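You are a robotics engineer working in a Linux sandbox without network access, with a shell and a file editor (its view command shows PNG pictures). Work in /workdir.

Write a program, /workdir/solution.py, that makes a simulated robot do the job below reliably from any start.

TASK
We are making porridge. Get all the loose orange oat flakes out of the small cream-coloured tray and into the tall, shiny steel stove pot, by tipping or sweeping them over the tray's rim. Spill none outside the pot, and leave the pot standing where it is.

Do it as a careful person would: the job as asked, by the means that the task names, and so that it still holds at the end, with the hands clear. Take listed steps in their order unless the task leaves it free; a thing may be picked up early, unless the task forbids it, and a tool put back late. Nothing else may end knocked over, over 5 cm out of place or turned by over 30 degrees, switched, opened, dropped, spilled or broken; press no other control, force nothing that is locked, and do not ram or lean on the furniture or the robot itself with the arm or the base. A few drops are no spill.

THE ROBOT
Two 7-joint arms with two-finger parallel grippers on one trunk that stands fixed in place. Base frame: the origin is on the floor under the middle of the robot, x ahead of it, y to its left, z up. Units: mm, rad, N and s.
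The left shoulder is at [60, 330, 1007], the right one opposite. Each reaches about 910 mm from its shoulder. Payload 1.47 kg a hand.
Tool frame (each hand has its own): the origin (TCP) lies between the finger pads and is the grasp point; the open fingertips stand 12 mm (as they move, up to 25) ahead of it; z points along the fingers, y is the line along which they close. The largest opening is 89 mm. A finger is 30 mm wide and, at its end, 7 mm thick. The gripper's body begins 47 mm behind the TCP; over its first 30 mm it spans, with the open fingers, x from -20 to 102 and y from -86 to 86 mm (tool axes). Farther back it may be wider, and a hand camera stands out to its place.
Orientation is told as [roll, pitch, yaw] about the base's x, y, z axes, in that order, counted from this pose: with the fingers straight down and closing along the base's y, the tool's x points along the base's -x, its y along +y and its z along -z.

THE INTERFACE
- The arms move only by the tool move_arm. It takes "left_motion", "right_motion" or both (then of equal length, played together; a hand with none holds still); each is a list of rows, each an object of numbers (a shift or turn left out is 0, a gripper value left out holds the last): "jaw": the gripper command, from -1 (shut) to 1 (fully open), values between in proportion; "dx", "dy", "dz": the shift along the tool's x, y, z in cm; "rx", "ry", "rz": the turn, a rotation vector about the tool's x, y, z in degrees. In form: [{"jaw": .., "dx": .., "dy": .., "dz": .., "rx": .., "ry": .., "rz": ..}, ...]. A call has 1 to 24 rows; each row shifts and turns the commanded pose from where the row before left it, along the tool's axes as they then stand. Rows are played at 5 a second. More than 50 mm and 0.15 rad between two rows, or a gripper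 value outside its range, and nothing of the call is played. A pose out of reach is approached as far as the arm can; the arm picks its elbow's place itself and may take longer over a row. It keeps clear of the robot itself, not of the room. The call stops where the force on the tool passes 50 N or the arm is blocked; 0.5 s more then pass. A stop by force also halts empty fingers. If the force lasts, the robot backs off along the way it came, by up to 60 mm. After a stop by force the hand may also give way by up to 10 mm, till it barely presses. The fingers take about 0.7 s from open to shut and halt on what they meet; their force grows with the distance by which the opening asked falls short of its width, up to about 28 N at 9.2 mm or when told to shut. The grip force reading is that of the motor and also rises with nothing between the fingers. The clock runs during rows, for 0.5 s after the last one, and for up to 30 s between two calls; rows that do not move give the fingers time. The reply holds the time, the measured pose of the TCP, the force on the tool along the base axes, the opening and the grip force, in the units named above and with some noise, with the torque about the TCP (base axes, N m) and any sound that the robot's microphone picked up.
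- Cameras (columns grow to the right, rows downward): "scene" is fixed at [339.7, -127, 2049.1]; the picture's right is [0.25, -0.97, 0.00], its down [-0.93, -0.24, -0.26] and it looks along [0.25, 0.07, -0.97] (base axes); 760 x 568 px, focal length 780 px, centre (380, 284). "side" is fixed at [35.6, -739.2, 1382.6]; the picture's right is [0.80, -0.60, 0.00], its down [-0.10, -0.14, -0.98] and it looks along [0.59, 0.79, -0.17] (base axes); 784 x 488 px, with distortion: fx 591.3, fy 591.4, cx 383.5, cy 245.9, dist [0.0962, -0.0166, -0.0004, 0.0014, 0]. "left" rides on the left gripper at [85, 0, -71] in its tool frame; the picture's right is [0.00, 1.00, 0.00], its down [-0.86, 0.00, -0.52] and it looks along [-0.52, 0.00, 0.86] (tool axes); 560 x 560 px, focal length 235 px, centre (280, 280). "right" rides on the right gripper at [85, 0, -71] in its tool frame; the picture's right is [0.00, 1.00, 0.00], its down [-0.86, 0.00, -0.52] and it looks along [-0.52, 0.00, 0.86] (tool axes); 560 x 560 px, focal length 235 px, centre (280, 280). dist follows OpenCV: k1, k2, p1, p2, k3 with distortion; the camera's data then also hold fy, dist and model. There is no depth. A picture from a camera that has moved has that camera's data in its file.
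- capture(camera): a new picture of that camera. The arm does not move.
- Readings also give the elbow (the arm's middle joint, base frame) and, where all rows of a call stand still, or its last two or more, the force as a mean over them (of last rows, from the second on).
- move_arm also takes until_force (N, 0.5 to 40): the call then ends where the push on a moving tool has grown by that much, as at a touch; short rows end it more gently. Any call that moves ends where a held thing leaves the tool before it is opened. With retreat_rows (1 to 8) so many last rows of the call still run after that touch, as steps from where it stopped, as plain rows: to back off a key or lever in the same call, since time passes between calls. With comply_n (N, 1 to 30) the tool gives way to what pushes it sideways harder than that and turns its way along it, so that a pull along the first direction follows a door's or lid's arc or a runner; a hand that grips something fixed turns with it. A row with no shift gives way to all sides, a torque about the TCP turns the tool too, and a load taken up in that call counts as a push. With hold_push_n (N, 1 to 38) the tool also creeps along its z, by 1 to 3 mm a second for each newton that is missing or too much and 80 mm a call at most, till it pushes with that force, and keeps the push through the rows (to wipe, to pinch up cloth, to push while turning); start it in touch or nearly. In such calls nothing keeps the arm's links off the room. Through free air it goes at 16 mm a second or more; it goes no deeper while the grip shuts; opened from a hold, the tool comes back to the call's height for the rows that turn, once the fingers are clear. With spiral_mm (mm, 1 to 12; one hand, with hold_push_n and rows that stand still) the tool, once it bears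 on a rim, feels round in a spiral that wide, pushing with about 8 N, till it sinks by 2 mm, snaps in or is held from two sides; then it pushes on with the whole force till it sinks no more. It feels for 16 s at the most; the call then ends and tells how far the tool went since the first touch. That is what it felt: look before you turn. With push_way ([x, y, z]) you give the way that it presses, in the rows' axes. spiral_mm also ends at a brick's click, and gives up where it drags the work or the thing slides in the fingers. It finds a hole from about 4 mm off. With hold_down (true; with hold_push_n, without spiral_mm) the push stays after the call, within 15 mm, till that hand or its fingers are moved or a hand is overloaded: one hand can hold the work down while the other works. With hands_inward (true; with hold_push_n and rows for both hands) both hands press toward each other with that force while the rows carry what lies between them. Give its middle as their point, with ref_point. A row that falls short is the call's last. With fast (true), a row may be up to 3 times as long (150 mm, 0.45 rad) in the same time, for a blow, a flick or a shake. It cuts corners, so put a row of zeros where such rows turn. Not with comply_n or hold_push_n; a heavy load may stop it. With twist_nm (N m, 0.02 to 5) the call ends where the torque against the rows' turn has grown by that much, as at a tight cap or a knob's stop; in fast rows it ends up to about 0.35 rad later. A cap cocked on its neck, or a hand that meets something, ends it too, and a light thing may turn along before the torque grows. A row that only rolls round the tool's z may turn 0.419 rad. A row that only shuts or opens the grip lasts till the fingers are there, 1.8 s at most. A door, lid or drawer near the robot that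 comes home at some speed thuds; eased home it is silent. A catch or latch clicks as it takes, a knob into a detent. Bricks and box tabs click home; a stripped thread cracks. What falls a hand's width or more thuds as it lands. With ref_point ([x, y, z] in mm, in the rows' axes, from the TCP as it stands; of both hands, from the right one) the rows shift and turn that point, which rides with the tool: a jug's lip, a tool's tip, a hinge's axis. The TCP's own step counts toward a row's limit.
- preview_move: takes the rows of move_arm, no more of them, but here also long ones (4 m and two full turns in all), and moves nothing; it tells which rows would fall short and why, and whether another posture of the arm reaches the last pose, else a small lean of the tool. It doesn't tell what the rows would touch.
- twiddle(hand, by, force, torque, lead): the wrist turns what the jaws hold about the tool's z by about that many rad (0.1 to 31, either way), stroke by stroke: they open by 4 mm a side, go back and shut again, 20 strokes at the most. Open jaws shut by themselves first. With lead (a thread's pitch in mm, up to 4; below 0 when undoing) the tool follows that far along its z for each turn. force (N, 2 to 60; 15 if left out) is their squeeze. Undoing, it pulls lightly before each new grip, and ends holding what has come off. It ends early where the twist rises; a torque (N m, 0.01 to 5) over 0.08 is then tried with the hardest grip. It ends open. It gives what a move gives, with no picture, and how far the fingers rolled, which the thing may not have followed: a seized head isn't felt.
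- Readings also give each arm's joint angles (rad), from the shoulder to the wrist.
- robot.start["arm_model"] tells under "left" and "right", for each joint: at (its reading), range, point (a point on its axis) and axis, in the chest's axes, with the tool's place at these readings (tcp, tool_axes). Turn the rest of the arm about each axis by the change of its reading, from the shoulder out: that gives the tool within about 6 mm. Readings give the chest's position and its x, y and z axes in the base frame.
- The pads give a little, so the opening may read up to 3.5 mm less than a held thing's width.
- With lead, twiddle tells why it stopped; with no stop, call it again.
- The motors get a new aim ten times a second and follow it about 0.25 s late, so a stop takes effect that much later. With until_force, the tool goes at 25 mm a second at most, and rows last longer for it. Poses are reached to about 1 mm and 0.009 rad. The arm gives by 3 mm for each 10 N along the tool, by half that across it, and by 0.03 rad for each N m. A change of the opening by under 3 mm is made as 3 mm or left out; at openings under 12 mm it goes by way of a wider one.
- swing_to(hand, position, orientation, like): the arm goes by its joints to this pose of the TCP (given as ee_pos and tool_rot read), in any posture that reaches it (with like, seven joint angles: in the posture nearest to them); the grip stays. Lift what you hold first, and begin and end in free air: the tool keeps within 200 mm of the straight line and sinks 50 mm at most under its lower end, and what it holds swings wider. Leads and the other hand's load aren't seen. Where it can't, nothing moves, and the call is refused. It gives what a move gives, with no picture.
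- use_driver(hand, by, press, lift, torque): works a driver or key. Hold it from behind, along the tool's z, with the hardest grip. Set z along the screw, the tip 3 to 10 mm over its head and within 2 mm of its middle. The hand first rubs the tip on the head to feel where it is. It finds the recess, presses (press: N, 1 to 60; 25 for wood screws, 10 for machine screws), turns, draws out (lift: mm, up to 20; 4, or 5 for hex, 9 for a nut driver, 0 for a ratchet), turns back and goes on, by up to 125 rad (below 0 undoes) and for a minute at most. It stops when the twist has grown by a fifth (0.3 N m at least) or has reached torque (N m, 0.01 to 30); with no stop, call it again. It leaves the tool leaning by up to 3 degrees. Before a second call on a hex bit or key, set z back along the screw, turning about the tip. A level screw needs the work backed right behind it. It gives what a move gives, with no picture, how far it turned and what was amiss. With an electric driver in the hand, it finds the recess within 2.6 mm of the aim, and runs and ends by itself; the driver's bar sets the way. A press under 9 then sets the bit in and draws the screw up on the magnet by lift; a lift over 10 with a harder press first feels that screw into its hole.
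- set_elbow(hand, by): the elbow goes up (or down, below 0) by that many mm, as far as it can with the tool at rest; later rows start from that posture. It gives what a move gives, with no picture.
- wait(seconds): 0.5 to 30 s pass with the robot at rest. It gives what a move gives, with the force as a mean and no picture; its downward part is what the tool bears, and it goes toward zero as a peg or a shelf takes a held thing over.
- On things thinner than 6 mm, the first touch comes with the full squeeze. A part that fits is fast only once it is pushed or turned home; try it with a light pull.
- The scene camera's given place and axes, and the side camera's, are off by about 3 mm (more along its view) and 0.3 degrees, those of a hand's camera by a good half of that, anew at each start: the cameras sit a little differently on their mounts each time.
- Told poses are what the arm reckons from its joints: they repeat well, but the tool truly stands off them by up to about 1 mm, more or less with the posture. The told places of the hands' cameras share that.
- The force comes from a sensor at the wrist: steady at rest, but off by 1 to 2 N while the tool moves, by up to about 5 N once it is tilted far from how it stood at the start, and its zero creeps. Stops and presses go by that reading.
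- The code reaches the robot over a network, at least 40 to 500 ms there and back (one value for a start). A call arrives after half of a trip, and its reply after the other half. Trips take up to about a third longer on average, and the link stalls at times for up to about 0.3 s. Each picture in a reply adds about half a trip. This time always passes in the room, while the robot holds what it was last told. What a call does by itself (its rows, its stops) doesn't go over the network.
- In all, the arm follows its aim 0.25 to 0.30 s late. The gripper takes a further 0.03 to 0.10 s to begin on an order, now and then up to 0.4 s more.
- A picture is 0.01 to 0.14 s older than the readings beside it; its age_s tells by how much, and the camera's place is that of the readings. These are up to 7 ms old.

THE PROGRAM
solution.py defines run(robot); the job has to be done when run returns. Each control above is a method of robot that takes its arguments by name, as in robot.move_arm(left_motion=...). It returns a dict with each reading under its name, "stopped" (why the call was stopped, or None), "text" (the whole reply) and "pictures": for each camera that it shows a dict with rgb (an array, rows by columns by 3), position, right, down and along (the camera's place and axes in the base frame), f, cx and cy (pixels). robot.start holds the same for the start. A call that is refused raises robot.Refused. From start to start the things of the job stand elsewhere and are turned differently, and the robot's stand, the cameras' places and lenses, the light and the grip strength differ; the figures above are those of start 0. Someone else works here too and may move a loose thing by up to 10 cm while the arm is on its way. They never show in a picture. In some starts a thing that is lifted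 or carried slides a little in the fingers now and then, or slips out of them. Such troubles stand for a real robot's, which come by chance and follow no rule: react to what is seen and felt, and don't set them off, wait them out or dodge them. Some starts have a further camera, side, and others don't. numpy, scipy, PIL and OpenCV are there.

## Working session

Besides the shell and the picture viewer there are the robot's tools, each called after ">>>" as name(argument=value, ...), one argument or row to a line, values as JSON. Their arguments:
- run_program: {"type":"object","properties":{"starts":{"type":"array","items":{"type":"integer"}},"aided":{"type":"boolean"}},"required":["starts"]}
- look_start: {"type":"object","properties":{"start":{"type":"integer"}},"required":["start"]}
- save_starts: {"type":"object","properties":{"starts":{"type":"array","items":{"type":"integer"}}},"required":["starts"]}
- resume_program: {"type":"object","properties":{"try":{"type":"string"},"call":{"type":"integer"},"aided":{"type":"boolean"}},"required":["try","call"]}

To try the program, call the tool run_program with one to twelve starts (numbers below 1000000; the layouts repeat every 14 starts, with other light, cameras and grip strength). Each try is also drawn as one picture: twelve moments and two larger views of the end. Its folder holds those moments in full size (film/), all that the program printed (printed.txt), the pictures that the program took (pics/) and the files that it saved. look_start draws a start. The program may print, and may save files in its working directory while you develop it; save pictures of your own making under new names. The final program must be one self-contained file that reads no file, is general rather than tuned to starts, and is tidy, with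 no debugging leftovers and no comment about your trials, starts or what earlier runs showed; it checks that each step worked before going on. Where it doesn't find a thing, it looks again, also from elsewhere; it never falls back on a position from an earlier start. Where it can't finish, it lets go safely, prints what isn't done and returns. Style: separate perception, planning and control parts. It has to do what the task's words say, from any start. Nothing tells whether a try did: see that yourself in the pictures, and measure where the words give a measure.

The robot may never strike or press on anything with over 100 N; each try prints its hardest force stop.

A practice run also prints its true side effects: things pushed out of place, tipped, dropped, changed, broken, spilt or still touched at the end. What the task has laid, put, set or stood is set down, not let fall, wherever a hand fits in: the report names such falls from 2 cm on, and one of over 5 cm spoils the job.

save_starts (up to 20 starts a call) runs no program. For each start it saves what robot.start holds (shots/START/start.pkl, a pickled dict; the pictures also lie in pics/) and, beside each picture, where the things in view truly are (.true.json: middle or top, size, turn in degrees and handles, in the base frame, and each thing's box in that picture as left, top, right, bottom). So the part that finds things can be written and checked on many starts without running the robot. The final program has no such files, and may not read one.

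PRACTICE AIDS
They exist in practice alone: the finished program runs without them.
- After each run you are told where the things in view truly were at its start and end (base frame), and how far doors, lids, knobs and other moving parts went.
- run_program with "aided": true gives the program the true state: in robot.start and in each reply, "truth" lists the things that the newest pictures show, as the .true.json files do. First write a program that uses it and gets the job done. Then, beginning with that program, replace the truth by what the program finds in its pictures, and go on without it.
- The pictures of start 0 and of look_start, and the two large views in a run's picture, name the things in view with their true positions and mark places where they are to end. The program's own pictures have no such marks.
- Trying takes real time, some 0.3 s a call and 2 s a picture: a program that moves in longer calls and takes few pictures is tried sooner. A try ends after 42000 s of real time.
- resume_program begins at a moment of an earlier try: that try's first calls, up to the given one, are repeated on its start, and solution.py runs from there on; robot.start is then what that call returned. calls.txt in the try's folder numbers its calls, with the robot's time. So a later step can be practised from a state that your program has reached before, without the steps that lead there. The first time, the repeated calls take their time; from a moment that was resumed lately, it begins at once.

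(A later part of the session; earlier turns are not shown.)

```bash
cd /workdir && cat parts/0_head.py parts/1_perc.py
```

```text
"""Tip the oat flakes from the cream tray into the steel pot.

One hand pinches a wall of the tray, carries it to the pot, rolls a corner of it
into the pot's mouth until it is empty, and sets it back where it stood.
Poses are 4x4 matrices in the base frame; lengths are in mm and angles in rad.
"""
from dataclasses import dataclass, replace
from itertools import product

import cv2
import numpy as np
from scipy import ndimage, optimize
from scipy.spatial.transform import Rotation

# ======================================================================================
# What is known of the things, and geometry
# ======================================================================================

HANDS = ("left", "right")
WORKTOP_Z = 904.0

# The tray's frame lies in the middle of its rim, x along its length and z upward.
TRAY_HALF = np.array([70.0, 50.0])
TRAY_HEIGHT = 35.0
TRAY_WALL = 3.5
TRAY_CORNER = 6.0

# The pot is told by the middle of its mouth.
POT_HEIGHT = 190.0
POT_MOUTH = 49.0
POT_BELLY = 73.0
POT_HANDLE = 125.0
HANDLE_DROP = 14.0

# Boxes round what stands near the hob and hangs over it. Their x and y count from the
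# middle of the hob's front edge and their z from the worktop.
FIXTURES = np.array([
    [(525, -2000, 0), (700, 2000, 1200)],      # back wall
    [(195, -320, 625), (600, 300, 1200)],      # cooker hood with its handle
    [(205, 285, 465), (600, 2000, 1200)],      # wall cupboards, left
    [(205, -2000, 465), (600, -310, 1200)],    # wall cupboards, right
    [(290, -420, 0), (480, -290, 370)],        # water tank
    [(230, -730, 0), (530, -400, 390)],        # coffee machine
    [(120, -660, 170), (240, -440, 340)],      # its spouts
    [(75, -730, 0), (270, -435, 50)],          # its drip tray
    [(262, 202, 0), (328, 270, 92)],           # jar
    [(330, 160, 0), (505, 290, 200)],          # jug
], float)

UP = np.array([0.0, 0.0, 1.0])
FINGERS_DOWN = np.diag([-1.0, 1.0, -1.0])


def pose(rotation=None, position=(0.0, 0.0, 0.0)):
    """The pose, or the stack of poses, with these rotations and positions."""
    rotation = np.eye(3) if rotation is None else np.asarray(rotation)
    position = np.asarray(position, float)
    out = np.zeros(np.broadcast_shapes(rotation.shape[:-2], position.shape[:-1]) + (4, 4))
    out[..., :3, :3], out[..., :3, 3], out[..., 3, 3] = rotation, position, 1.0
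    return out


def turn(axis, angle):
    """The rotation matrices about one unit axis by any array of angles."""
    x, y, z = axis
    cross = np.array([[0.0, -z, y], [z, 0.0, -x], [-y, x, 0.0]])
    angle = np.asarray(angle, float)[..., None, None]
    return np.eye(3) + np.sin(angle) * cross + (1.0 - np.cos(angle)) * (cross @ cross)


def carry(frame, points):
    """Points (n, 3) given in a frame, or in each of a stack of frames, as the parent has them."""
    return np.asarray(points) @ np.swapaxes(frame[..., :3, :3], -1, -2) + frame[..., None, :3, 3]


def shifted(frame, shift):
    return pose(frame[..., :3, :3], frame[..., :3, 3] + shift)


def rotvec(matrix):
    return Rotation.from_matrix(matrix).as_rotvec()


def gap(a, b):
    """The distance and the angle between two poses."""
    return np.linalg.norm(a[:3, 3] - b[:3, 3]), np.linalg.norm(rotvec(a[:3, :3].T @ b[:3, :3]))


def heading_of(frame):
    return np.arctan2(frame[..., 1, 0], frame[..., 0, 0])


def wrap(angle):
    return (angle + np.pi) % (2.0 * np.pi) - np.pi


def tray_outline(inset=0.0, spacing=4.0, z=0.0):
    """Points round the tray, so far inside its outer face, and their outward normals."""
    points, normals = [], []
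    straight = TRAY_HALF - TRAY_CORNER
    for quarter, signs in enumerate([(1, 1), (-1, 1), (-1, -1), (1, -1)]):
        centre = straight * signs
        for angle in (quarter + np.array([0.25, 0.5, 0.75])) * np.pi / 2.0:
            points.append(centre)
            normals.append([np.cos(angle), np.sin(angle)])
        normal = np.round([np.cos((quarter + 1) * np.pi / 2.0), np.sin((quarter + 1) * np.pi / 2.0)])
        length = 2.0 * straight[quarter % 2]
        for along in np.linspace(0.0, length, int(length / spacing) + 1):
            points.append(centre + along * np.array([-normal[1], normal[0]]))
            normals.append(normal)
    normals = np.array(normals)
    points = np.array(points) + normals * (TRAY_CORNER - inset)
    return np.c_[points, np.full(len(points), z)], np.c_[normals, np.zeros(len(points))]


# ======================================================================================
# Perception
# ======================================================================================

# The part of the worktop that is searched: x and y of the cells of a view from above.
CELL = 2.0
GRID_X = np.arange(380.0, 1160.0, CELL)
GRID_Y = np.arange(-560.0, 520.0, CELL)
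CELLS = np.stack(np.meshgrid(GRID_X, GRID_Y, indexing="ij"), -1)

# The hob's cooking rings, counted from the middle of its front edge.
RING_RADIUS = 86.0
RING_CENTRES = np.array([(130.0, 146.0), (130.0, -146.0), (380.0, 146.0), (380.0, -146.0)])


def box_corners(x, y, z):
    return np.array(list(product(x, y, z)), float)


def hand_shapes(opening):
    """Convex parts of the hand that its own camera sees, in the tool's frame."""
    shapes = [box_corners((-25, 29), (-40, 40), (-62, -49))]
    for side in (-1.0, 1.0):
        face = side * opening / 2.0
        shapes.append(box_corners((-18, 17), (face - 2.5 * side, face + 9.5 * side), (-30, 27)))
        shapes.append(box_corners((-18, 17), (face - 2.5 * side, face + 15.0 * side), (-36, 6)))
        shapes.append(np.vstack([box_corners((-10, 10), (face, face + 24.0 * side), (-45, -22)),
                                 box_corners((-10, 10), (face + 5.0 * side, face + 54.0 * side), (-62, -48))]))
    return shapes


def camera_frame(picture):
    axes = np.c_[picture["right"], picture["down"], picture["along"]]
    return pose(Rotation.from_matrix(axes).as_matrix(), picture["position"])


class View:
    """A picture with the geometry of its camera, and which of its pixels show the room."""

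    def __init__(self, picture):
        self.frame = camera_frame(picture)
        self.focal = np.array([picture["f"], picture.get("fy", picture["f"])])
        self.centre = np.array([picture["cx"], picture["cy"]]) - 0.5
        self.distortion = picture.get("dist")
        self.colour = cv2.GaussianBlur(picture["rgb"].astype(np.float32), (0, 0), 0.7) + 15.0
        self.shade = np.log(self.colour).mean(2)
        self.free = np.zeros(self.shade.shape, np.float32)
        self.free[3:-3, 3:-3] = 1.0
        self.tool = None

    def project(self, points):
        local = (points - self.frame[:3, 3]) @ self.frame[:3, :3]
        flat = np.clip(local[..., :2] / np.maximum(local[..., 2:], 1.0), -20.0, 20.0)
        if self.distortion is not None:
            square = np.minimum((flat ** 2).sum(-1, keepdims=True), 2.0)
            flat = flat * (1.0 + self.distortion[0] * square + self.distortion[1] * square ** 2)
        return flat * self.focal + self.centre

    def hide(self, points):
        """Leave out the pixels that a convex thing with these corners covers."""
        cv2.fillConvexPoly(self.free, cv2.convexHull(self.project(points).round().astype(np.int32)), 0.0)

    def hide_tray(self, tray):
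        self.hide(carry(tray, box_corners(*np.outer(TRAY_HALF + 3.0, (-1, 1)), (-TRAY_HEIGHT, 2.0))))

    @staticmethod
    def sample(image, pixels):
        flat = pixels.reshape(-1, 2).astype(np.float32)
        padded = np.pad(flat, ((0, -len(flat) % 1024), (0, 0))).reshape(-1, 1024, 2)
        values = cv2.remap(image, padded, None, cv2.INTER_LINEAR)
        return values.reshape(-1, *image.shape[2:])[:len(flat)].reshape(pixels.shape[:-1] + image.shape[2:])

    def sees(self, pixels):
        return self.sample(self.free, pixels) > 0.99

    def from_above(self, z):
        """The shade of the level plane at this height on the search grid, and where it is seen."""
        pixels = self.project(np.dstack([CELLS, np.full(CELLS.shape[:2], z)]))
        return self.sample(self.shade, pixels), self.sees(pixels)


def moved(image, cells):
    """The image read so many cells (down, right) further on."""
    shift = np.array([[1.0, 0.0, -cells[1]], [0.0, 1.0, -cells[0]]])
    return cv2.warpAffine(image, shift, image.shape[::-1])


def ring_votes(view, z, radius, width):
    """For each cell, how much of a thin bright ring round it is seen at this height, from 0 to 1."""
    shade, seen = view.from_above(z)
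    seen = cv2.erode(seen.astype(np.float32), np.ones((5, 5)))
    votes = np.zeros_like(shade)
    angles = np.linspace(0.0, np.pi, 24, endpoint=False)
    for angle in angles:
        out = np.array([np.cos(angle), np.sin(angle)])
        along = np.array([-out[1], out[0]])
        line = sum(moved(shade, along * step) for step in (-1.5, 0.0, 1.5)) / 3.0
        inner, outer = line - moved(line, -out * width / CELL), line - moved(line, out * width / CELL)
        ridge = np.maximum(np.minimum(inner, outer) + 0.15 * (inner + outer) - 0.015, 0.0)
        ridge = ridge / (ridge + 0.08) * seen
        votes += moved(ridge, out * radius / CELL) + moved(ridge, -out * radius / CELL)
    return votes / (2.0 * len(angles))


def peak(scores):
    """The x and y of the best cell, and its score."""
    best = np.unravel_index(np.argmax(scores), scores.shape)
    return CELLS[best], float(scores[best])


def cells_near(point, radius):
    return np.linalg.norm(CELLS - point[:2], axis=-1) < radius


def open_cells(hob):
    """The cells of the worktop round the hob where nothing else stands."""
    local = CELLS - hob[:2]
    free = (local[..., 0] > -20.0) & (np.abs(local[..., 1]) < 430.0)
    for low, high in FIXTURES[FIXTURES[:, 0, 2] <= 0.0, :, :2]:
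        free &= ~((local > low - 20.0) & (local < high + 20.0)).all(-1)
    return free


def find_hob(views):
    """The middle of the hob's front edge, from its rings, or None."""
    votes = sum(ring_votes(view, WORKTOP_Z, RING_RADIUS, 5.0) for view in views)
    total = ndimage.maximum_filter(sum(moved(votes, centre / CELL) for centre in RING_CENTRES), 4)
    total = cv2.GaussianBlur(total, (0, 0), 1.5) - cv2.GaussianBlur(total, (0, 0), 15.0)
    place, score = peak(total)
    runner_up = peak(np.where(cells_near(place, 40.0), 0.0, total))[1]
    DEBUG.update(hob=score, hob2=runner_up)  # DEBUG
    return np.r_[place, WORKTOP_Z] if score > max(0.25, 1.2 * runner_up) else None


def pot_guesses(view, hob, allowed):
    """The likeliest places of the pot's mouth among the allowed cells."""
    votes = ring_votes(view, WORKTOP_Z + POT_HEIGHT, POT_MOUTH, 3.5)
    scores = np.where(allowed, votes - cv2.GaussianBlur(votes, (0, 0), 8.0), 0.0)
    eye = view.frame[:3, 3]
    shrink = 1.0 - POT_HEIGHT / (eye[2] - WORKTOP_Z)
    if abs(RING_RADIUS * shrink - POT_MOUTH) < 9.0:
        # From this height the hob's rings look as large as the pot's rim.
        for centre in hob[:2] + RING_CENTRES:
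            scores[cells_near(eye[:2] + (centre - eye[:2]) * shrink, 16.0)] = 0.0
    for _ in range(3):
        place, score = peak(scores)
        if score > 0.07:
            yield np.r_[place, WORKTOP_Z + POT_HEIGHT]
        scores[cells_near(place, 12.0)] = 0.0


def standing_tray(x, y, heading):
    return pose(turn(UP, heading), np.stack(np.broadcast_arrays(x, y, WORKTOP_Z + TRAY_HEIGHT), -1))


def tray_guess(view, allowed):
    """The pose of the tray where it stands on the worktop, to a cell's width, or None."""
    shade, seen = view.from_above(WORKTOP_Z + TRAY_HEIGHT)
    seen = cv2.erode(seen.astype(np.float32), np.ones((5, 5)))
    headings = np.radians(np.arange(0.0, 180.0, 3.0))
    half = TRAY_HALF - TRAY_WALL / 2.0
    sides = []
    for heading in headings:
        out = np.array([np.cos(heading), np.sin(heading)])
        ridge = 2.0 * shade - moved(shade, out * 4.0 / CELL) - moved(shade, -out * 4.0 / CELL)
        ridge = np.clip(ridge, -0.3, 0.6) * seen
        along = np.array([-out[1], out[0]]) / CELL
        stretch = sum(moved(ridge, along * step) for step in (-8.0, -4.0, 0.0, 4.0, 8.0)) / 5.0
        sides.append([np.sqrt(np.maximum(sum(moved(stretch, along * step) for step in steps) / len(steps), 0.0))
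                      for steps in ((-30.0, -10.0, 10.0, 30.0), (-50.0, -30.0, -10.0, 10.0, 30.0, 50.0))])
    best = (0.0, None)
    for k, heading in enumerate(headings):
        length = np.array([np.cos(heading), np.sin(heading)]) / CELL
        width = np.array([-length[1], length[0]])
        ends, flanks = sides[k][0], sides[(k + len(headings) // 2) % len(headings)][1]
        four = [moved(ends, s * half[0] * length) for s in (-1, 1)] + [moved(flanks, s * half[1] * width) for s in (-1, 1)]
        place, score = peak(np.where(allowed, (sum(four) - np.maximum.reduce(four)) / 3.0, 0.0))
        if score > best[0]:
            best = (score, standing_tray(*place, heading))
    DEBUG.update(tray=best[0])  # DEBUG
    return best[1] if best[0] > 0.3 else None
```

```bash
cd /workdir && cat parts/1b_fit.py parts/2_kin.py
```

```text
def nudged(frame, change):
    """The frame, or a stack of them, shifted and turned by (shift, rotation vector) in its own axes."""
    change = np.asarray(change, float)
    return frame @ pose(Rotation.from_rotvec(change[..., 3:]).as_matrix(), change[..., :3])


def tray_silhouette(view, tray):
    """The edge of the tray as this camera sees it: points in the tray's frame and outward normals."""
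    points, normals = tray_outline()
    eye = carry(np.linalg.inv(tray), [view.frame[:3, 3]])[0]
    points[((eye - points) * normals).sum(1) > 0.0, 2] = -TRAY_HEIGHT
    return points, normals


def across(view, points, normals):
    """The pixels of these points and the unit steps in the picture that cross their outline outward."""
    pixels = view.project(points)
    tangent = view.project(points + np.cross(*normals)) - pixels
    step = tangent[..., ::-1] * (1.0, -1.0)
    step *= np.sign(((view.project(points + normals[1]) - pixels) * step).sum(-1, keepdims=True))
    return pixels, step / np.maximum(np.linalg.norm(step, axis=-1, keepdims=True), 1e-9)


def tray_colour(view, tray):
    """The colour of the tray's walls in this picture."""
    pixels = view.project(carry(tray, tray_outline(TRAY_WALL, z=-8.0)[0]))
    colours = view.sample(view.colour, pixels)[view.sees(pixels)]
    if len(colours) < 4:
        return np.full(3, 128.0)
    return np.median(colours[colours[:, 1] >= np.median(colours[:, 1])], axis=0)


def edge_strength(view, pixels, steps, reach, cream):
    """How sharply the colour changes across these pixels, where it leads away from the tray's."""
    inner, outer = (view.sample(view.colour, pixels + side * reach * steps) / cream.astype(np.float32) for side in (-1, 1))
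    leaving = np.linalg.norm(outer - 1.0, axis=-1) - np.linalg.norm(inner - 1.0, axis=-1)
    return np.linalg.norm(outer - inner, axis=-1) * np.clip(1.0 + 8.0 * leaving, 0.0, 1.0)


def best_offsets(response):
    """Where each row of a response peaks, counted from its middle, and how high."""
    middle = response.shape[1] // 2
    rows = np.arange(len(response))
    at = np.argmax(response[:, 1:-1] * (1.0 - 0.25 * np.linspace(-1.0, 1.0, 2 * middle - 1) ** 2), 1) + 1
    before, top, after = response[rows, at - 1], response[rows, at], response[rows, at + 1]
    fine = np.clip(0.5 * (after - before) / np.maximum(2.0 * top - before - after, 1e-6), -0.5, 0.5)
    return at - middle + fine, np.where((top >= before) & (top >= after), top, 0.0)


def search_tray(view, guess, pivot, changes, spread):
    """Of these shifts and turns in the pivot's axes, the one that lays the tray's outline best on the edges."""
    points, normals = (part[::2] for part in tray_silhouette(view, guess))
    _, steps = across(view, carry(guess, points), (guess[:3, 2], normals @ guess[:3, :3].T))
    pixels = view.project(carry(nudged(pivot, changes) @ np.linalg.inv(pivot) @ guess, points))
    seen = view.sees(pixels)
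    strength = edge_strength(view, pixels, steps, 2.0, tray_colour(view, guess))
    scores = (strength / (strength + 0.3) * seen).sum(1) / (seen.sum(1) + 8.0)
    return changes[np.argmax(scores - 0.01 * ((changes / spread) ** 2).sum(1))]


def fit_tray(view, guess, pivot, spread, change=(0.0,) * 6):
    """Fit the tray's outline, from the guess so changed; spread is how far it may shift and turn in the pivot's axes.

    Gives the pose and the share of the outline in view that lies on an edge.
    """
    about = np.linalg.inv(pivot) @ guess
    points, normals = tray_silhouette(view, nudged(pivot, change) @ about)
    cream = tray_colour(view, nudged(pivot, change) @ about)
    for reach in (9, 5, 3):
        tray = nudged(pivot, change) @ about
        pixels, steps = across(view, carry(tray, points), (tray[:3, 2], normals @ tray[:3, :3].T))
        line = pixels[:, None] + np.arange(-reach, reach + 1.0)[:, None] * steps[:, None]
        offsets, strength = best_offsets(edge_strength(view, line, steps[:, None], 1.0, cream))
        seen = view.sees(line).all(1)
        if seen.sum() < 25:
            return guess, 0.0
        weight = seen * np.clip(strength / 0.25, 0.0, 1.0)

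        def misses(trial):
            return ((view.project(carry(nudged(pivot, trial) @ about, points)) - pixels) * steps).sum(1) - offsets

        change = optimize.least_squares(lambda trial: np.r_[soften(misses(trial)) * weight, trial / spread],
                                        change, x_scale=spread).x
    return nudged(pivot, change) @ about, ((np.abs(misses(change)) < 1.2) & (strength > 0.06))[seen].mean()


def soften(misses):
    """Residuals in pixels, bent so that the far ones count for little."""
    return np.sign(misses) * np.sqrt(np.log1p((misses / 0.7) ** 2))


def locate_standing_tray(view, guess):
    """The standing tray's pose near a guess that may be two centimetres off, or None."""
    shifts, turns = np.arange(-21.0, 21.1, 1.5), np.radians(np.arange(-6.0, 6.1, 1.5))
    changes = np.array([(x, y, 0.0, 0.0, 0.0, angle) for x, y, angle in product(shifts, shifts, turns)])
    rough = nudged(guess, search_tray(view, guess, guess, changes, np.inf))
    tray, support = fit_tray(view, rough, rough, np.array([5.0, 5.0, 3.0, 0.003, 0.003, 0.05]))
    DEBUG.update(support=round(support, 2), z=round(tray[2, 3] - 939, 1))  # DEBUG
    ray = tray[:3, 3] - view.frame[:3, 3]
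    place = tray[:3, 3] + ray * (guess[2, 3] - tray[2, 3]) / ray[2]
    return standing_tray(*place[:2], heading_of(tray)) if support > 0.72 else None


def find_tray(view, allowed):
    """The pose of the tray where it stands among the allowed cells, or None."""
    guess = tray_guess(view, allowed)
    return None if guess is None else locate_standing_tray(view, guess)


def locate_held_tray(view, in_hand):
    """The held tray's pose in the tool's frame, near a guess that is a few mm off, or None."""
    tray, support = fit_tray(view, view.tool @ in_hand, view.tool, np.array([2.0, 1.0, 2.0, 0.01, 0.02, 0.01]))
    DEBUG.update(support=round(support, 2))  # DEBUG
    return np.linalg.inv(view.tool) @ tray if support > 0.6 else None


def outline_on_edges(view, tray, points, normals):
    """For each point of the outline: its pixel and outward step, whether it is seen, and whether it is on an edge."""
    pixels, steps = across(view, carry(tray, points), (tray[:3, 2], normals @ tray[:3, :3].T))
    line = pixels[:, None] + np.arange(-4.0, 5.0)[:, None] * steps[:, None]
    inner, outer = (view.sample(view.colour, line + side * steps[:, None]) + 1.0 for side in (-1.0, 1.0))
    offsets, strength = best_offsets(np.linalg.norm(np.log(outer / inner), axis=-1))
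    return pixels, steps, view.sees(line).all(1), (np.abs(offsets) < 1.5) & (strength > 0.06)


def slide_evidence(view, before, after):
    """Where two poses of the tray look different, by what share more of the later outline lies on edges."""
    points, normals = tray_silhouette(view, before)
    old, steps, seen_old, on_old = outline_on_edges(view, before, points, normals)
    new, _, seen_new, on_new = outline_on_edges(view, after, points, normals)
    telling = seen_old & seen_new & (np.abs(((new - old) * steps).sum(1)) > 2.0)
    DEBUG["support"].append((int(telling.sum()), int(on_old[telling].sum()), int(on_new[telling].sum())))  # DEBUG
    return (on_new[telling].sum() - on_old[telling].sum()) / (telling.sum() + 15.0)


def follow_slide(view, in_hand):
    """The held tray's pose in the tool's frame: as before, unless it has plainly slid between the pads."""
    DEBUG["support"] = []  # DEBUG
    before = view.tool @ in_hand
    spread = np.array([5.0, 0.05, 5.0, 3e-4, 0.06, 3e-4])
    shifts, turns = np.arange(-16.0, 16.1, 2.0), np.radians(np.arange(-15.0, 15.1, 1.0))
    slides = np.array([(x, 0.0, z, 0.0, angle, 0.0) for x, z, angle in product(shifts, shifts, turns)])
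    starts = (np.zeros(6), search_tray(view, before, view.tool, slides, spread))
    fits = [fit_tray(view, before, view.tool, spread, start)[0] for start in starts]
    evidence, after = max(((slide_evidence(view, before, fit), fit) for fit in fits), key=lambda pair: pair[0])
    DEBUG["support"].append(round(float(evidence), 2))  # DEBUG
    return np.linalg.inv(view.tool) @ after if evidence > 0.25 else in_hand


def find_flakes(view, tray):
    """Where flakes lie on the tray's floor, in its frame: a point for each square mm of them."""
    inner = TRAY_HALF - TRAY_WALL - 1.0
    x, y = np.meshgrid(np.arange(-inner[0], inner[0]), np.arange(-inner[1], inner[1]))
    opening = np.dstack([x, y, 0.0 * x])
    pixels = view.project(carry(tray, opening))
    tint = np.log(np.maximum(view.sample(view.colour, pixels), 1.0) / tray_colour(view, tray))
    orange = ndimage.binary_opening((tint[..., 0] - tint[..., 2] > 0.4) & view.sees(pixels), np.ones((3, 3)))
    DEBUG.update(tint=round(float(np.sort((tint[..., 0] - tint[..., 2])[view.sees(pixels)])[-15]), 2))  # DEBUG
    eye = carry(np.linalg.inv(tray), [view.frame[:3, 3]])[0]
    return (eye + (opening[orange] - eye) * (1.0 + (TRAY_HEIGHT - 7.0) / eye[2]))[:, :2]


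def find_spill(view, hob, pot, tray):
    """The cells of the worktop that orange flakes lie on. The view loses the pixels of all that stands there."""
    view.hide_tray(tray)
    circle = np.array([(np.cos(a), np.sin(a), 0.0) for a in np.linspace(0.0, 2.0 * np.pi, 24)])
    view.hide(np.vstack([pot + circle * (POT_MOUTH + 12.0), pot + circle * (POT_BELLY + 8.0) - UP * POT_HEIGHT]))
    for low, high in FIXTURES[1:]:
        view.hide(hob + box_corners(*np.c_[low - 15.0, high + 15.0].clip(-800.0, 800.0)))
    pixels = view.project(np.dstack([CELLS, np.full(CELLS.shape[:2], WORKTOP_Z)]))
    colour = np.log(view.sample(view.colour, pixels) + 1.0)
    red, blue = (colour[..., k] - ndimage.median_filter(colour[..., k], 15) for k in (0, 2))
    orange = (red > 0.3) & (red - blue > 0.4) & view.sees(pixels) & open_cells(hob)
    DEBUG.update(spill=np.where((red > 0.3) & view.sees(pixels) & open_cells(hob), red - blue, 0))  # DEBUG
    return CELLS[ndimage.binary_opening(orange, np.ones((2, 2)))]


def trace_rim(view, guess):
    """Fit the pot's rim near a guess that is a few mm off; gives the mouth's middle and how many points agree."""
    angles = np.linspace(0.0, 2.0 * np.pi, 120, endpoint=False)
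    normals = np.c_[np.cos(angles), np.sin(angles), 0.0 * angles]
    pot, radius, eye = np.array(guess, float), POT_MOUTH, view.frame[:3, 3]
    for reach in (9, 5, 3):
        pixels, steps = across(view, pot + radius * normals, (UP, normals))
        line = pixels[:, None] + np.arange(-reach, reach + 1.0)[:, None] * steps[:, None]
        top, inner, outer = (view.sample(view.shade, line + side * steps[:, None]) for side in (0.0, -3.0, 3.0))
        offsets, strength = best_offsets(np.minimum(top - inner, top - outer) + 0.1 * (2.0 * top - inner - outer))
        seen = view.sees(line).all(1)
        found = seen & (strength > 0.08)
        if found.sum() < 30:
            return pot, 0
        flat = (pixels + offsets[:, None] * steps - view.centre)[found] / view.focal
        rays = np.c_[flat, np.ones(len(flat))] @ view.frame[:3, :3].T
        points = eye[:2] + rays[:, :2] * (pot[2] - eye[2]) / rays[:, 2:]
        fit = optimize.least_squares(
            lambda p: np.r_[soften(np.linalg.norm(points - p[:2], axis=1) - p[2]), p[2] - POT_MOUTH],
            np.r_[pot[:2], radius]).x
        pot[:2], radius = fit[:2], fit[2]
    agreeing = np.sum(np.abs(np.linalg.norm(points - pot[:2], axis=1) - radius) < 1.0)
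    DEBUG.setdefault("rim", []).append((int(agreeing), int(seen.sum()), round(float(radius), 1), (pot - DEBUG.get("pot", 0))[:2].round(1).tolist()))  # DEBUG
    plausible = agreeing >= max(32, 0.5 * seen.sum()) and abs(radius - POT_MOUTH) < 3.0
    return pot, agreeing if plausible else 0


def find_pot(view, hob, allowed):
    """The middle of the pot's mouth among the allowed cells, or None."""
    fits = [trace_rim(view, guess) for guess in pot_guesses(view, hob, allowed)]
    pot, agreeing = max(fits, key=lambda fit: fit[1], default=(None, 0))
    return pot if agreeing else None


def follow_pot(view, hob, expected):
    """The middle of the pot's mouth: where it is expected if a rim is seen there, else nearby; or None."""
    DEBUG["rim"] = []  # DEBUG
    pot, agreeing = trace_rim(view, expected)
    if agreeing and np.linalg.norm(pot - expected) < 9.0:
        return pot
    return find_pot(view, hob, cells_near(expected, 130.0))


# ======================================================================================
# Planning
# ======================================================================================

class Arm:
    """The kinematics of one arm, for many postures at a time."""

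    def __init__(self, start, hand):
        self.hand = hand
        model = start["arm_model"][hand]
        chest = pose(np.array(start["chest axes"]).T, start["chest position"])
        axes = np.array(model["axis"]) @ chest[:3, :3].T
        tool_axes = Rotation.from_matrix(np.array(model["tool_axes"]).T).as_matrix()
        self.axes = axes / np.linalg.norm(axes, axis=1, keepdims=True)
        self.points = carry(chest, model["point"])
        self.tool = chest @ pose(tool_axes, model["tcp"])
        self.zero = np.array(model["at"])
        self.low, self.high = np.array(model["range"]).T
        self.shoulder = self.points[1]

    def forward(self, q):
        """The tool's poses, and a point on each joint's axis and that axis, for postures (n, 7)."""
        rotation, shift = np.tile(np.eye(3), (len(q), 1, 1)), np.zeros((len(q), 3))
        points, axes = [], []
        for i in range(7):
            points.append(rotation @ self.points[i] + shift)
            axes.append(rotation @ self.axes[i])
            rotation = rotation @ turn(self.axes[i], q[:, i] - self.zero[i])
            shift = points[-1] - rotation @ self.points[i]
        return pose(rotation, shift) @ self.tool, np.stack(points, 1), np.stack(axes, 1)

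    def follow(self, q, target, rounds=4):
        """Move postures by the least joint motion to the targets; also gives what is missed, in mm."""
        lever = 250.0
        for remaining in range(rounds, -1, -1):
            tool, points, axes = self.forward(q)
            twist = rotvec(target[..., :3, :3] @ np.swapaxes(tool[:, :3, :3], 1, 2))
            error = np.c_[(target[..., :3, 3] - tool[:, :3, 3]) / lever, twist]
            if not remaining:
                return q, np.linalg.norm(error, axis=1) * lever, points
            rows = np.concatenate([np.cross(axes, tool[:, None, :3, 3] - points) / lever, axes], 2)
            normal = np.swapaxes(rows, 1, 2) @ rows + 0.003 * np.eye(6)
            step = (rows @ np.linalg.solve(normal, error[..., None]))[..., 0]
            step /= np.maximum(1.0, np.abs(step).max(1, keepdims=True) / 0.5)
            q = np.clip(q + step, self.low, self.high)

    def slack(self, q):
        """How far the nearest joint is from its limit, a stretched elbow counting as one."""
        return np.minimum(np.minimum(q - self.low, self.high - q).min(1), q[:, 3] - 0.55)
```

```bash
cd /workdir && cat parts/3_plan.py
```

```text
# Balls (x, y, z, radius) round the hand, in the tool's frame.
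HAND_BALLS = np.array([
    (0, 0, 0, 16), (0, 45, -50, 22), (0, -45, -50, 22), (0, 25, -80, 33), (0, -25, -80, 33),
    (0, 15, -120, 40), (0, -15, -120, 40), (0, 0, -165, 42), (0, 0, -210, 42), (0, 0, -250, 46),
    (-42, 0, -102, 26), (92, 0, -83, 25), (58, 0, -110, 14),
], float)
TRAY_POINTS = np.vstack([tray_outline(spacing=40.0, z=z)[0][::2] for z in (0.0, -TRAY_HEIGHT)])
WRIST = np.array([(0.0, 0.0, -247.0)])
EASY_REACH = 670.0
FULL_REACH = 720.0

FINGER_TIP = 25.0
FINGER_HALF = 16.0
HOVER = 45.0
SKIM = 12.0
STAGING_COST = 2.5

# The flakes lie still up to the aiming tilt, and stay in the tray well beyond the dipping tilt.
AIM_TILT, DIP_TILT, CENTRED_TILT, FULL_TILT = np.radians([35.0, 55.0, 70.0, 135.0])


@dataclass(frozen=True)
class Room:
    """What the arm has to keep clear of."""
    hob: np.ndarray
    pot: np.ndarray

    @property
    def carry_height(self):
        """The height of the tray's rim at which it passes well over the pot."""
        return self.pot[2] + TRAY_HEIGHT + 35.0

    def fixture_distance(self, points):
        local = points[..., None, :] - self.hob
        outside = np.maximum(FIXTURES[:, 0] - local, local - FIXTURES[:, 1])
        inside = np.minimum(outside.max(-1), 0.0)
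        return (np.linalg.norm(np.maximum(outside, 0.0), axis=-1) + inside).min(-1)

    def pot_distance(self, points):
        """The distance to the pot, with its handle taken to point any way."""
        out = np.linalg.norm(points[..., :2] - self.pot[:2], axis=-1)[..., None] - (POT_MOUTH + 3.0, POT_HANDLE)
        over = points[..., 2:] - self.pot[2] + (0.0, HANDLE_DROP)
        return (np.hypot(np.maximum(out, 0.0), np.maximum(over, 0.0)) + np.minimum(np.maximum(out, over), 0.0)).min(-1)

    def pot_gap(self, trays):
        return self.pot_distance(carry(trays, TRAY_POINTS)).min(-1)

    def clearance(self, tool, joints):
        """The least gap between the room and the hand or forearm, for each of many postures."""
        share = np.array([0.0, 0.25, 0.5, 0.75, 1.0])[:, None]
        forearm = joints[:, None, 4] * (1.0 - share) + joints[:, None, 3] * share
        centres = np.concatenate([carry(tool, HAND_BALLS[:, :3]), forearm], 1)
        radii = np.r_[HAND_BALLS[:, 3], 70.0, 75.0, 70.0, 65.0, 80.0]
        gaps = np.minimum.reduce([self.fixture_distance(centres), self.pot_distance(centres), centres[..., 2] - WORKTOP_Z])
        return (gaps - radii).min(1)


@dataclass(frozen=True)
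class Grasp:
    """A pinch on one wall: its outward normal, the way the fingers point along it, their lean and depth."""
    normal: np.ndarray
    ahead: np.ndarray
    lean: float
    depth: float

    @property
    def site(self):
        """Which wall it takes, and from which end."""
        return (*self.normal, *self.ahead)

    @property
    def tool(self):
        """The tool's pose in the tray's frame."""
        sin, cos = np.sin(self.lean), np.cos(self.lean)
        x, z = cos * self.ahead + sin * UP, sin * self.ahead - cos * UP
        across, along = np.abs(self.normal[:2]) @ TRAY_HALF, np.abs(self.ahead[:2]) @ TRAY_HALF
        from_end = 40.0
        place = (self.normal * (across - TRAY_WALL / 2.0) - self.ahead * (along - from_end)
                 + UP * (FINGER_TIP * cos + FINGER_HALF * sin - self.depth))
        return pose(np.c_[x, np.cross(z, x), z], place)


def finger_depth(grip):
    """How far the fingers reach down the tray's wall, with the tool at grip in the tray's frame."""
    return -carry(grip, box_corners((-FINGER_HALF, FINGER_HALF), (0.0,), (FINGER_TIP,)))[:, 2].min()


@dataclass(frozen=True)
class Pour:
    """A way to tip the tray over one corner.

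    heading is the way that corner points in the room at the aiming tilt, and swing is how far
    the tray turns about the pot's axis from there till full tilt.
    """
    corner: np.ndarray
    heading: float = 0.0
    swing: float = 0.0

    @property
    def lip(self):
        """The point of the rim that the flakes run over, in the tray's frame."""
        return np.r_[self.corner * (TRAY_HALF - TRAY_WALL - 0.5), 0.0]

    def profile(self, tilts):
        """The tray's poses about the pot's mouth, for a heading of zero: over it, then as deep in as is safe."""
        leeway = 7.0
        rotation = turn((0, 1, 0), tilts) @ turn(UP, -np.arctan2(self.corner[1], self.corner[0]))
        ahead = np.interp(np.degrees(tilts), [60.0, 90.0, 140.0], [6.0, 4.0, -10.0])
        shell = np.vstack([tray_outline(spacing=2.0, z=z)[0] for z in np.linspace(0.0, -TRAY_HEIGHT, 8)])
        points = carry(pose(rotation, np.c_[ahead, 0.0 * ahead, 0.0 * ahead]), shell - self.lip)
        inward = np.maximum(POT_MOUTH - np.linalg.norm(points[..., :2], axis=-1), 0.0)
        needed = np.sqrt(np.maximum(leeway ** 2 - inward ** 2, 0.0)) - points[..., 2]
        dipped = np.where(inward < leeway, needed, -np.inf).max(1)
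        clear = np.interp(tilts, [AIM_TILT, DIP_TILT], [35.0, 15.0]) - points[..., 2].min(1)
        height = dipped + (clear - dipped) * np.interp(np.degrees(tilts), [55, 78, 120, 150], [1.0, 0.0, 0.0, 1.0])
        return pose(rotation, np.c_[ahead, 0.0 * ahead, height] - rotation @ self.lip)

    def headings(self, tilts):
        return self.heading + self.swing * np.clip((tilts - AIM_TILT) / (FULL_TILT - AIM_TILT), 0.0, 1.0)

    def poses(self, pot, tilts):
        """The tray's poses in the room at these tilts."""
        return pose(turn(UP, self.headings(tilts)), pot) @ self.profile(tilts)


@dataclass(frozen=True)
class Plan:
    """One hand takes the tray, turning by roll about the upright on its way, and pours or moves it to a goal."""
    hand: str
    grasp: Grasp
    roll: float
    cost: float
    pour: Pour = None
    goal: np.ndarray = None


def tool_heading(tool):
    """Where the line along which the fingers close points, seen from above."""
    return np.arctan2(tool[..., 1, 1], tool[..., 0, 1])


def spin_between(start, goal, near=0.0):
    """The turn about the upright from one pose of the tool to another, the way round that is nearest to near."""
    return near + wrap(tool_heading(goal) - tool_heading(start) - near)


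def blend(start, goal, spin, count):
    """Poses after start up to goal, (count, ..., 4, 4), that turn by spin about the upright on the way."""
    start, goal = np.broadcast_arrays(start, goal)
    rest = rotvec(goal[..., :3, :3] @ np.swapaxes(turn(UP, spin) @ start[..., :3, :3], -1, -2))
    return np.array([
        pose(Rotation.from_rotvec(rest * s).as_matrix() @ turn(UP, spin * s) @ start[..., :3, :3],
             start[..., :3, 3] * (1.0 - s) + goal[..., :3, 3] * s)
        for s in np.arange(1, count + 1) / count])


def drawn_in(arm, tools, share=1.0):
    """Poses in free air, drawn level toward the shoulder by this share of what it takes to reach them with ease."""
    wrist = carry(tools, WRIST)[..., 0, :] - arm.shoulder
    allowed = np.sqrt(np.maximum(EASY_REACH ** 2 - wrist[..., 2] ** 2, 200.0 ** 2))
    excess = np.maximum(1.0 - allowed / np.linalg.norm(wrist[..., :2], axis=-1), 0.0) * share
    return shifted(tools, -excess[..., None] * wrist * (1.0, 1.0, 0.0))


def lift_path(arm, room, held):
    """The tool's way from its hold on the standing tray up to above the pot's height."""
    hover = shifted(held, UP * HOVER)
    raised = drawn_in(arm, shifted(held, UP * (room.carry_height - WORKTOP_Z - TRAY_HEIGHT)))
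    return [hover, *blend(hover, raised, 0.0, 3)]


def skim_path(tray, goal):
    """The tray's way from one place on the worktop to another, just above it."""
    return shifted(blend(tray, goal, wrap(heading_of(goal) - heading_of(tray)), 8), UP * SKIM)


def pour_path(arm, trays, tilts, grip):
    """The tool's poses for these poses of the tray, (..., tilts, 4, 4), with the tool at grip in the tray's frame."""
    return drawn_in(arm, trays @ grip, np.interp(tilts, [DIP_TILT, CENTRED_TILT], [1.0, 0.0]))


def crossing(arm, start, goal, spin):
    """The way through free air between two poses."""
    path = blend(start, goal, spin, 10)
    path[:-1] = drawn_in(arm, path[:-1])
    return path


class Trial:
    """Follows many paths of one arm at once and keeps the worst that each has met."""

    def __init__(self, arm, room, postures):
        self.arm, self.room, self.q = arm, room, postures
        self.slack = np.full(len(postures), np.inf)
        self.clearance = np.full(len(postures), np.inf)
        self.missed = np.zeros(len(postures))

    def follow(self, path, grip=None):
        for target in path:
            target = np.broadcast_to(target, (len(self.q), 4, 4))
            self.q, missed, joints = self.arm.follow(self.q, target, 3)
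            self.slack = np.minimum(self.slack, self.arm.slack(self.q))
            self.missed = np.maximum(self.missed, missed)
            if self.room is not None:
                self.clearance = np.minimum(self.clearance, self.room.clearance(target, joints))
            if grip is not None:
                tray = carry(target @ np.linalg.inv(grip), TRAY_POINTS)
                self.clearance = np.minimum(self.clearance, self.room.fixture_distance(tray).min(1))
        return self

    def pick(self, index):
        chosen = Trial(self.arm, self.room, self.q[index])
        chosen.slack, chosen.clearance, chosen.missed = self.slack[index], self.clearance[index], self.missed[index]
        return chosen

    @property
    def cost(self):
        cost = (8.0 * np.maximum(0.45 - self.slack, 0.0) ** 2 / 0.45 ** 2
                + 6.0 * np.maximum(22.0 - self.clearance, 0.0) ** 2 / 22.0 ** 2)
        return np.where((self.missed < 6.0) & (self.clearance > 2.0) & (self.slack > 0.03), cost, np.inf)


def free_way(arm, posture, goal):
    """The way to a pose high over the worktop, turning whichever way round suits the joints, and its cost."""
    tool = arm.forward(posture[None])[0][0]
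    spin = spin_between(tool, goal)
    spins = np.array([spin, spin - np.copysign(2.0 * np.pi, spin)])
    paths = crossing(arm, np.stack([tool, tool]), goal, spins)
    costs = Trial(arm, None, np.tile(posture, (2, 1))).follow(paths).cost + 0.3 * np.abs(spins)
    return paths[:, np.argmin(costs)], costs.min()


def parking_way(arm, posture):
    """The way to a rest beside the trunk, with the hand's camera turned toward the hob as far as the wrist likes."""
    side = np.sign(arm.shoulder[1])
    ways = []
    for away in np.radians([0, 30, -30, 60, -60, 90, -90]):
        goal = pose(turn(UP, away - 0.7 * side) @ FINGERS_DOWN, arm.shoulder + (280.0, 130.0 * side, 300.0))
        path, cost = free_way(arm, posture, goal)
        ways.append((cost + 0.6 * abs(away), path))
    return min(ways, key=lambda way: way[0])[1]


def lookout_way(arm, posture):
    """The way to a place over the hob's front from which the hand's camera looks down on it."""
    side = np.sign(arm.shoulder[1])
    leaning = turn(UP, -0.3 * side) @ turn((0, 1, 0), -0.8) @ turn(UP, np.pi) @ FINGERS_DOWN
    return free_way(arm, posture, pose(leaning, (600.0, 130.0 * side - 40.0, 1210.0)))[0]


def landing_place(arm, posture, room, wanted, grip):
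    """The place nearest to the wanted one where the hand, now high, can set the tray down."""
    offsets = sorted(product(np.arange(-90.0, 91.0, 15.0), repeat=2), key=lambda offset: np.hypot(*offset))
    places = standing_tray(*(wanted[:2, 3] + offsets).T, np.full(len(offsets), heading_of(wanted)))
    way_up = lift_path(arm, room, places @ grip)
    trial = Trial(arm, None, np.tile(posture, (len(places), 1))).follow(free_way(arm, posture, way_up[-1][0])[0])
    trial.room = room
    trial.follow([*way_up[::-1], places @ grip], grip)
    usable = np.isfinite(trial.cost) & (room.pot_gap(places) > -8.0) & (places[:, 0, 3] > room.hob[0] + 15.0)
    return places[np.argmax(usable)]


def grasp_options(flake_end):
    for normal, side, lean in product([(1, 0, 0), (-1, 0, 0), (0, 1, 0), (0, -1, 0)], (1, -1), (25, 40, 48, 55)):
        grasp = Grasp(np.array(normal, float), side * np.cross(UP, normal), np.radians(lean), 24.0)
        yield replace(grasp, depth=21.0) if grasp.tool[0, 3] * flake_end > 0.0 else grasp


def preference(grasp, corner, flake_end):
    """The cost of what makes a pour less sure, whatever the arm's posture."""
    short_wall = abs(grasp.normal[0]) > 0.5
    beside_grip = corner @ grasp.normal[:2] > 0.0
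    far_slide = corner[0] != flake_end
    grip_in_flakes = grasp.tool[0, 3] * flake_end > 0.0
    if short_wall and beside_grip:
        return np.inf
    return 3.5 * short_wall + 0.7 * far_slide + 0.5 * grip_in_flakes + 2.0 * (beside_grip and grip_in_flakes)


def plan_pours(trial, tool, grasp, grip, flake_end):
    """The pours, each after its cost, for a hand that holds the tray high where the trial's one path ends."""
    arm, room = trial.arm, trial.room
    tilts = np.r_[AIM_TILT, DIP_TILT, np.linspace(CENTRED_TILT, FULL_TILT, 6)]
    for side in (1.0, -1.0):
        corner = (grasp.ahead + side * grasp.normal)[:2]
        doubt = preference(grasp, corner, flake_end)
        pours = [Pour(corner, *np.radians(turns)) for turns in product(range(-180, 180, 12), range(-75, 76, 25))]
        trays = pose(turn(UP, [pour.headings(tilts) for pour in pours]), room.pot) @ Pour(corner).profile(tilts)
        paths = pour_path(arm, trays, tilts, grip)
        stretch = np.linalg.norm(carry(paths, WRIST)[..., 0, :] - arm.shoulder, axis=-1).max(1)
        near = np.flatnonzero(stretch < FULL_REACH)
        if np.isfinite(doubt) and len(near):
            paths = np.swapaxes(paths[near], 0, 1)
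            spins = spin_between(tool, paths[0])
            branches = trial.pick(np.zeros(len(near), int)).follow(crossing(arm, tool, paths[0], spins), grip)
            costs = branches.follow(paths[1:], grip).cost
            for k in np.flatnonzero(np.isfinite(costs)):
                pour = pours[near[k]]
                yield costs[k] + doubt + 0.3 * abs(spins[k]) + 0.4 * abs(pour.swing), pour


def cheapest(plans):
    return min(plans, key=lambda plan: plan.cost, default=None)


class Planner:
    """Finds ways to move and to empty the tray, from the arms' present postures."""

    def __init__(self, arms, postures, room, flake_end, setbacks):
        self.arms, self.postures, self.room = arms, postures, room
        self.flake_end, self.setbacks = flake_end, setbacks

    def reluctance(self, arm, grasp, roll):
        """The cost of a long roll of the wrist, and of a hold with which something has gone wrong."""
        return 0.1 * abs(roll) + 0.8 * self.setbacks.count((arm.hand, grasp.site))

    def holds(self, arm, tray):
        """The grasps that this arm can take on the standing tray, each with its roll and its trial so far."""
        posture = self.postures[arm.hand]
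        tool = arm.forward(posture[None])[0][0]
        grasps = list(grasp_options(self.flake_end)) * 2
        held = tray @ np.array([grasp.tool for grasp in grasps])
        roll = spin_between(tool, held)
        roll[len(roll) // 2:] -= 2.0 * np.pi * np.sign(roll[len(roll) // 2:])
        way_up = lift_path(arm, self.room, held)
        trial = Trial(arm, self.room, np.tile(posture, (len(grasps), 1)))
        trial.follow(crossing(arm, tool, way_up[-1], roll)).follow([*way_up[::-1], held])
        return [(grasps[k], roll[k], trial.pick([k])) for k in np.flatnonzero(np.isfinite(trial.cost))]

    def pouring(self, tray):
        """The best plan to pour from where the tray stands, or None."""
        plans = []
        for arm in self.arms.values() if self.room.pot_gap(tray) > 0.0 else ():
            for grasp, roll, trial in self.holds(arm, tray):
                way_up = lift_path(arm, self.room, tray @ grasp.tool)
                for cost, pour in plan_pours(trial.follow(way_up), way_up[-1], grasp, grasp.tool, self.flake_end):
                    plans.append(Plan(arm.hand, grasp, roll, cost + self.reluctance(arm, grasp, roll), pour=pour))
        return cheapest(plans)

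    def transfers(self, tray, goals):
        """For each of these places that the tray can be moved to, low over the worktop, the best plan to do so."""
        spins = wrap(heading_of(goals) - heading_of(tray))
        trays = skim_path(tray, goals)
        at_ends = np.minimum(self.room.pot_gap(goals), self.room.pot_gap(tray))
        passes = self.room.pot_gap(trays).min(0) > np.minimum(at_ends - 5.0, 10.0)
        plans = [[] for _ in goals]
        for arm in self.arms.values():
            for grasp, roll, trial in self.holds(arm, tray):
                held = goals @ grasp.tool
                branches = trial.pick(np.zeros(len(goals), int)).follow(trays @ grasp.tool, grasp.tool)
                branches.follow([held, *lift_path(arm, self.room, held)])
                costs = branches.cost + 0.3 * np.abs(spins) + self.reluctance(arm, grasp, roll)
                for k in np.flatnonzero(np.isfinite(costs) & passes):
                    plans[k].append(Plan(arm.hand, grasp, roll, costs[k], goal=goals[k]))
        return [cheapest(options) for options in plans if options]

    def staging(self, tray):
        """The best plan to move the tray to where it is easy to pour from, with both steps' cost, or None."""
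        goals = []
        for arm, x, y, flip in product(self.arms.values(), (90.0, 140.0), np.arange(-220.0, 221.0, 40.0), (0.0, np.pi)):
            place = self.room.hob[:2] + (x, y)
            away = place - arm.shoulder[:2]
            goal = standing_tray(*place, np.arctan2(away[1], away[0]) + flip)
            if self.room.pot_gap(goal) > 35.0 and np.linalg.norm(away) < 830.0 and self.reaches_pot(arm):
                goals.append(goal)
        moves = sorted(self.transfers(tray, np.array(goals)), key=lambda plan: plan.cost) if goals else []
        plans = []
        for move in moves[:6]:
            pouring = self.pouring(move.goal)
            if pouring is not None:
                plans.append(replace(move, cost=move.cost + pouring.cost))
        return cheapest(plans)

    def reaches_pot(self, arm):
        """Whether this arm is about as near to the pot as the nearer of the two."""
        distances = {hand: np.linalg.norm(self.room.pot - other.shoulder) for hand, other in self.arms.items()}
        return distances[arm.hand] < min(distances.values()) + 30.0

    def next_step(self, tray):
        """Pour at once where that is easy enough, else move the tray first; None if neither can be done."""
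        plans = [self.pouring(tray)]
        if plans[0] is None or plans[0].cost > STAGING_COST + 1.5:
            staging = self.staging(tray)
            plans.append(staging and replace(staging, cost=staging.cost + STAGING_COST))
        return cheapest(plan for plan in plans if plan is not None)
```

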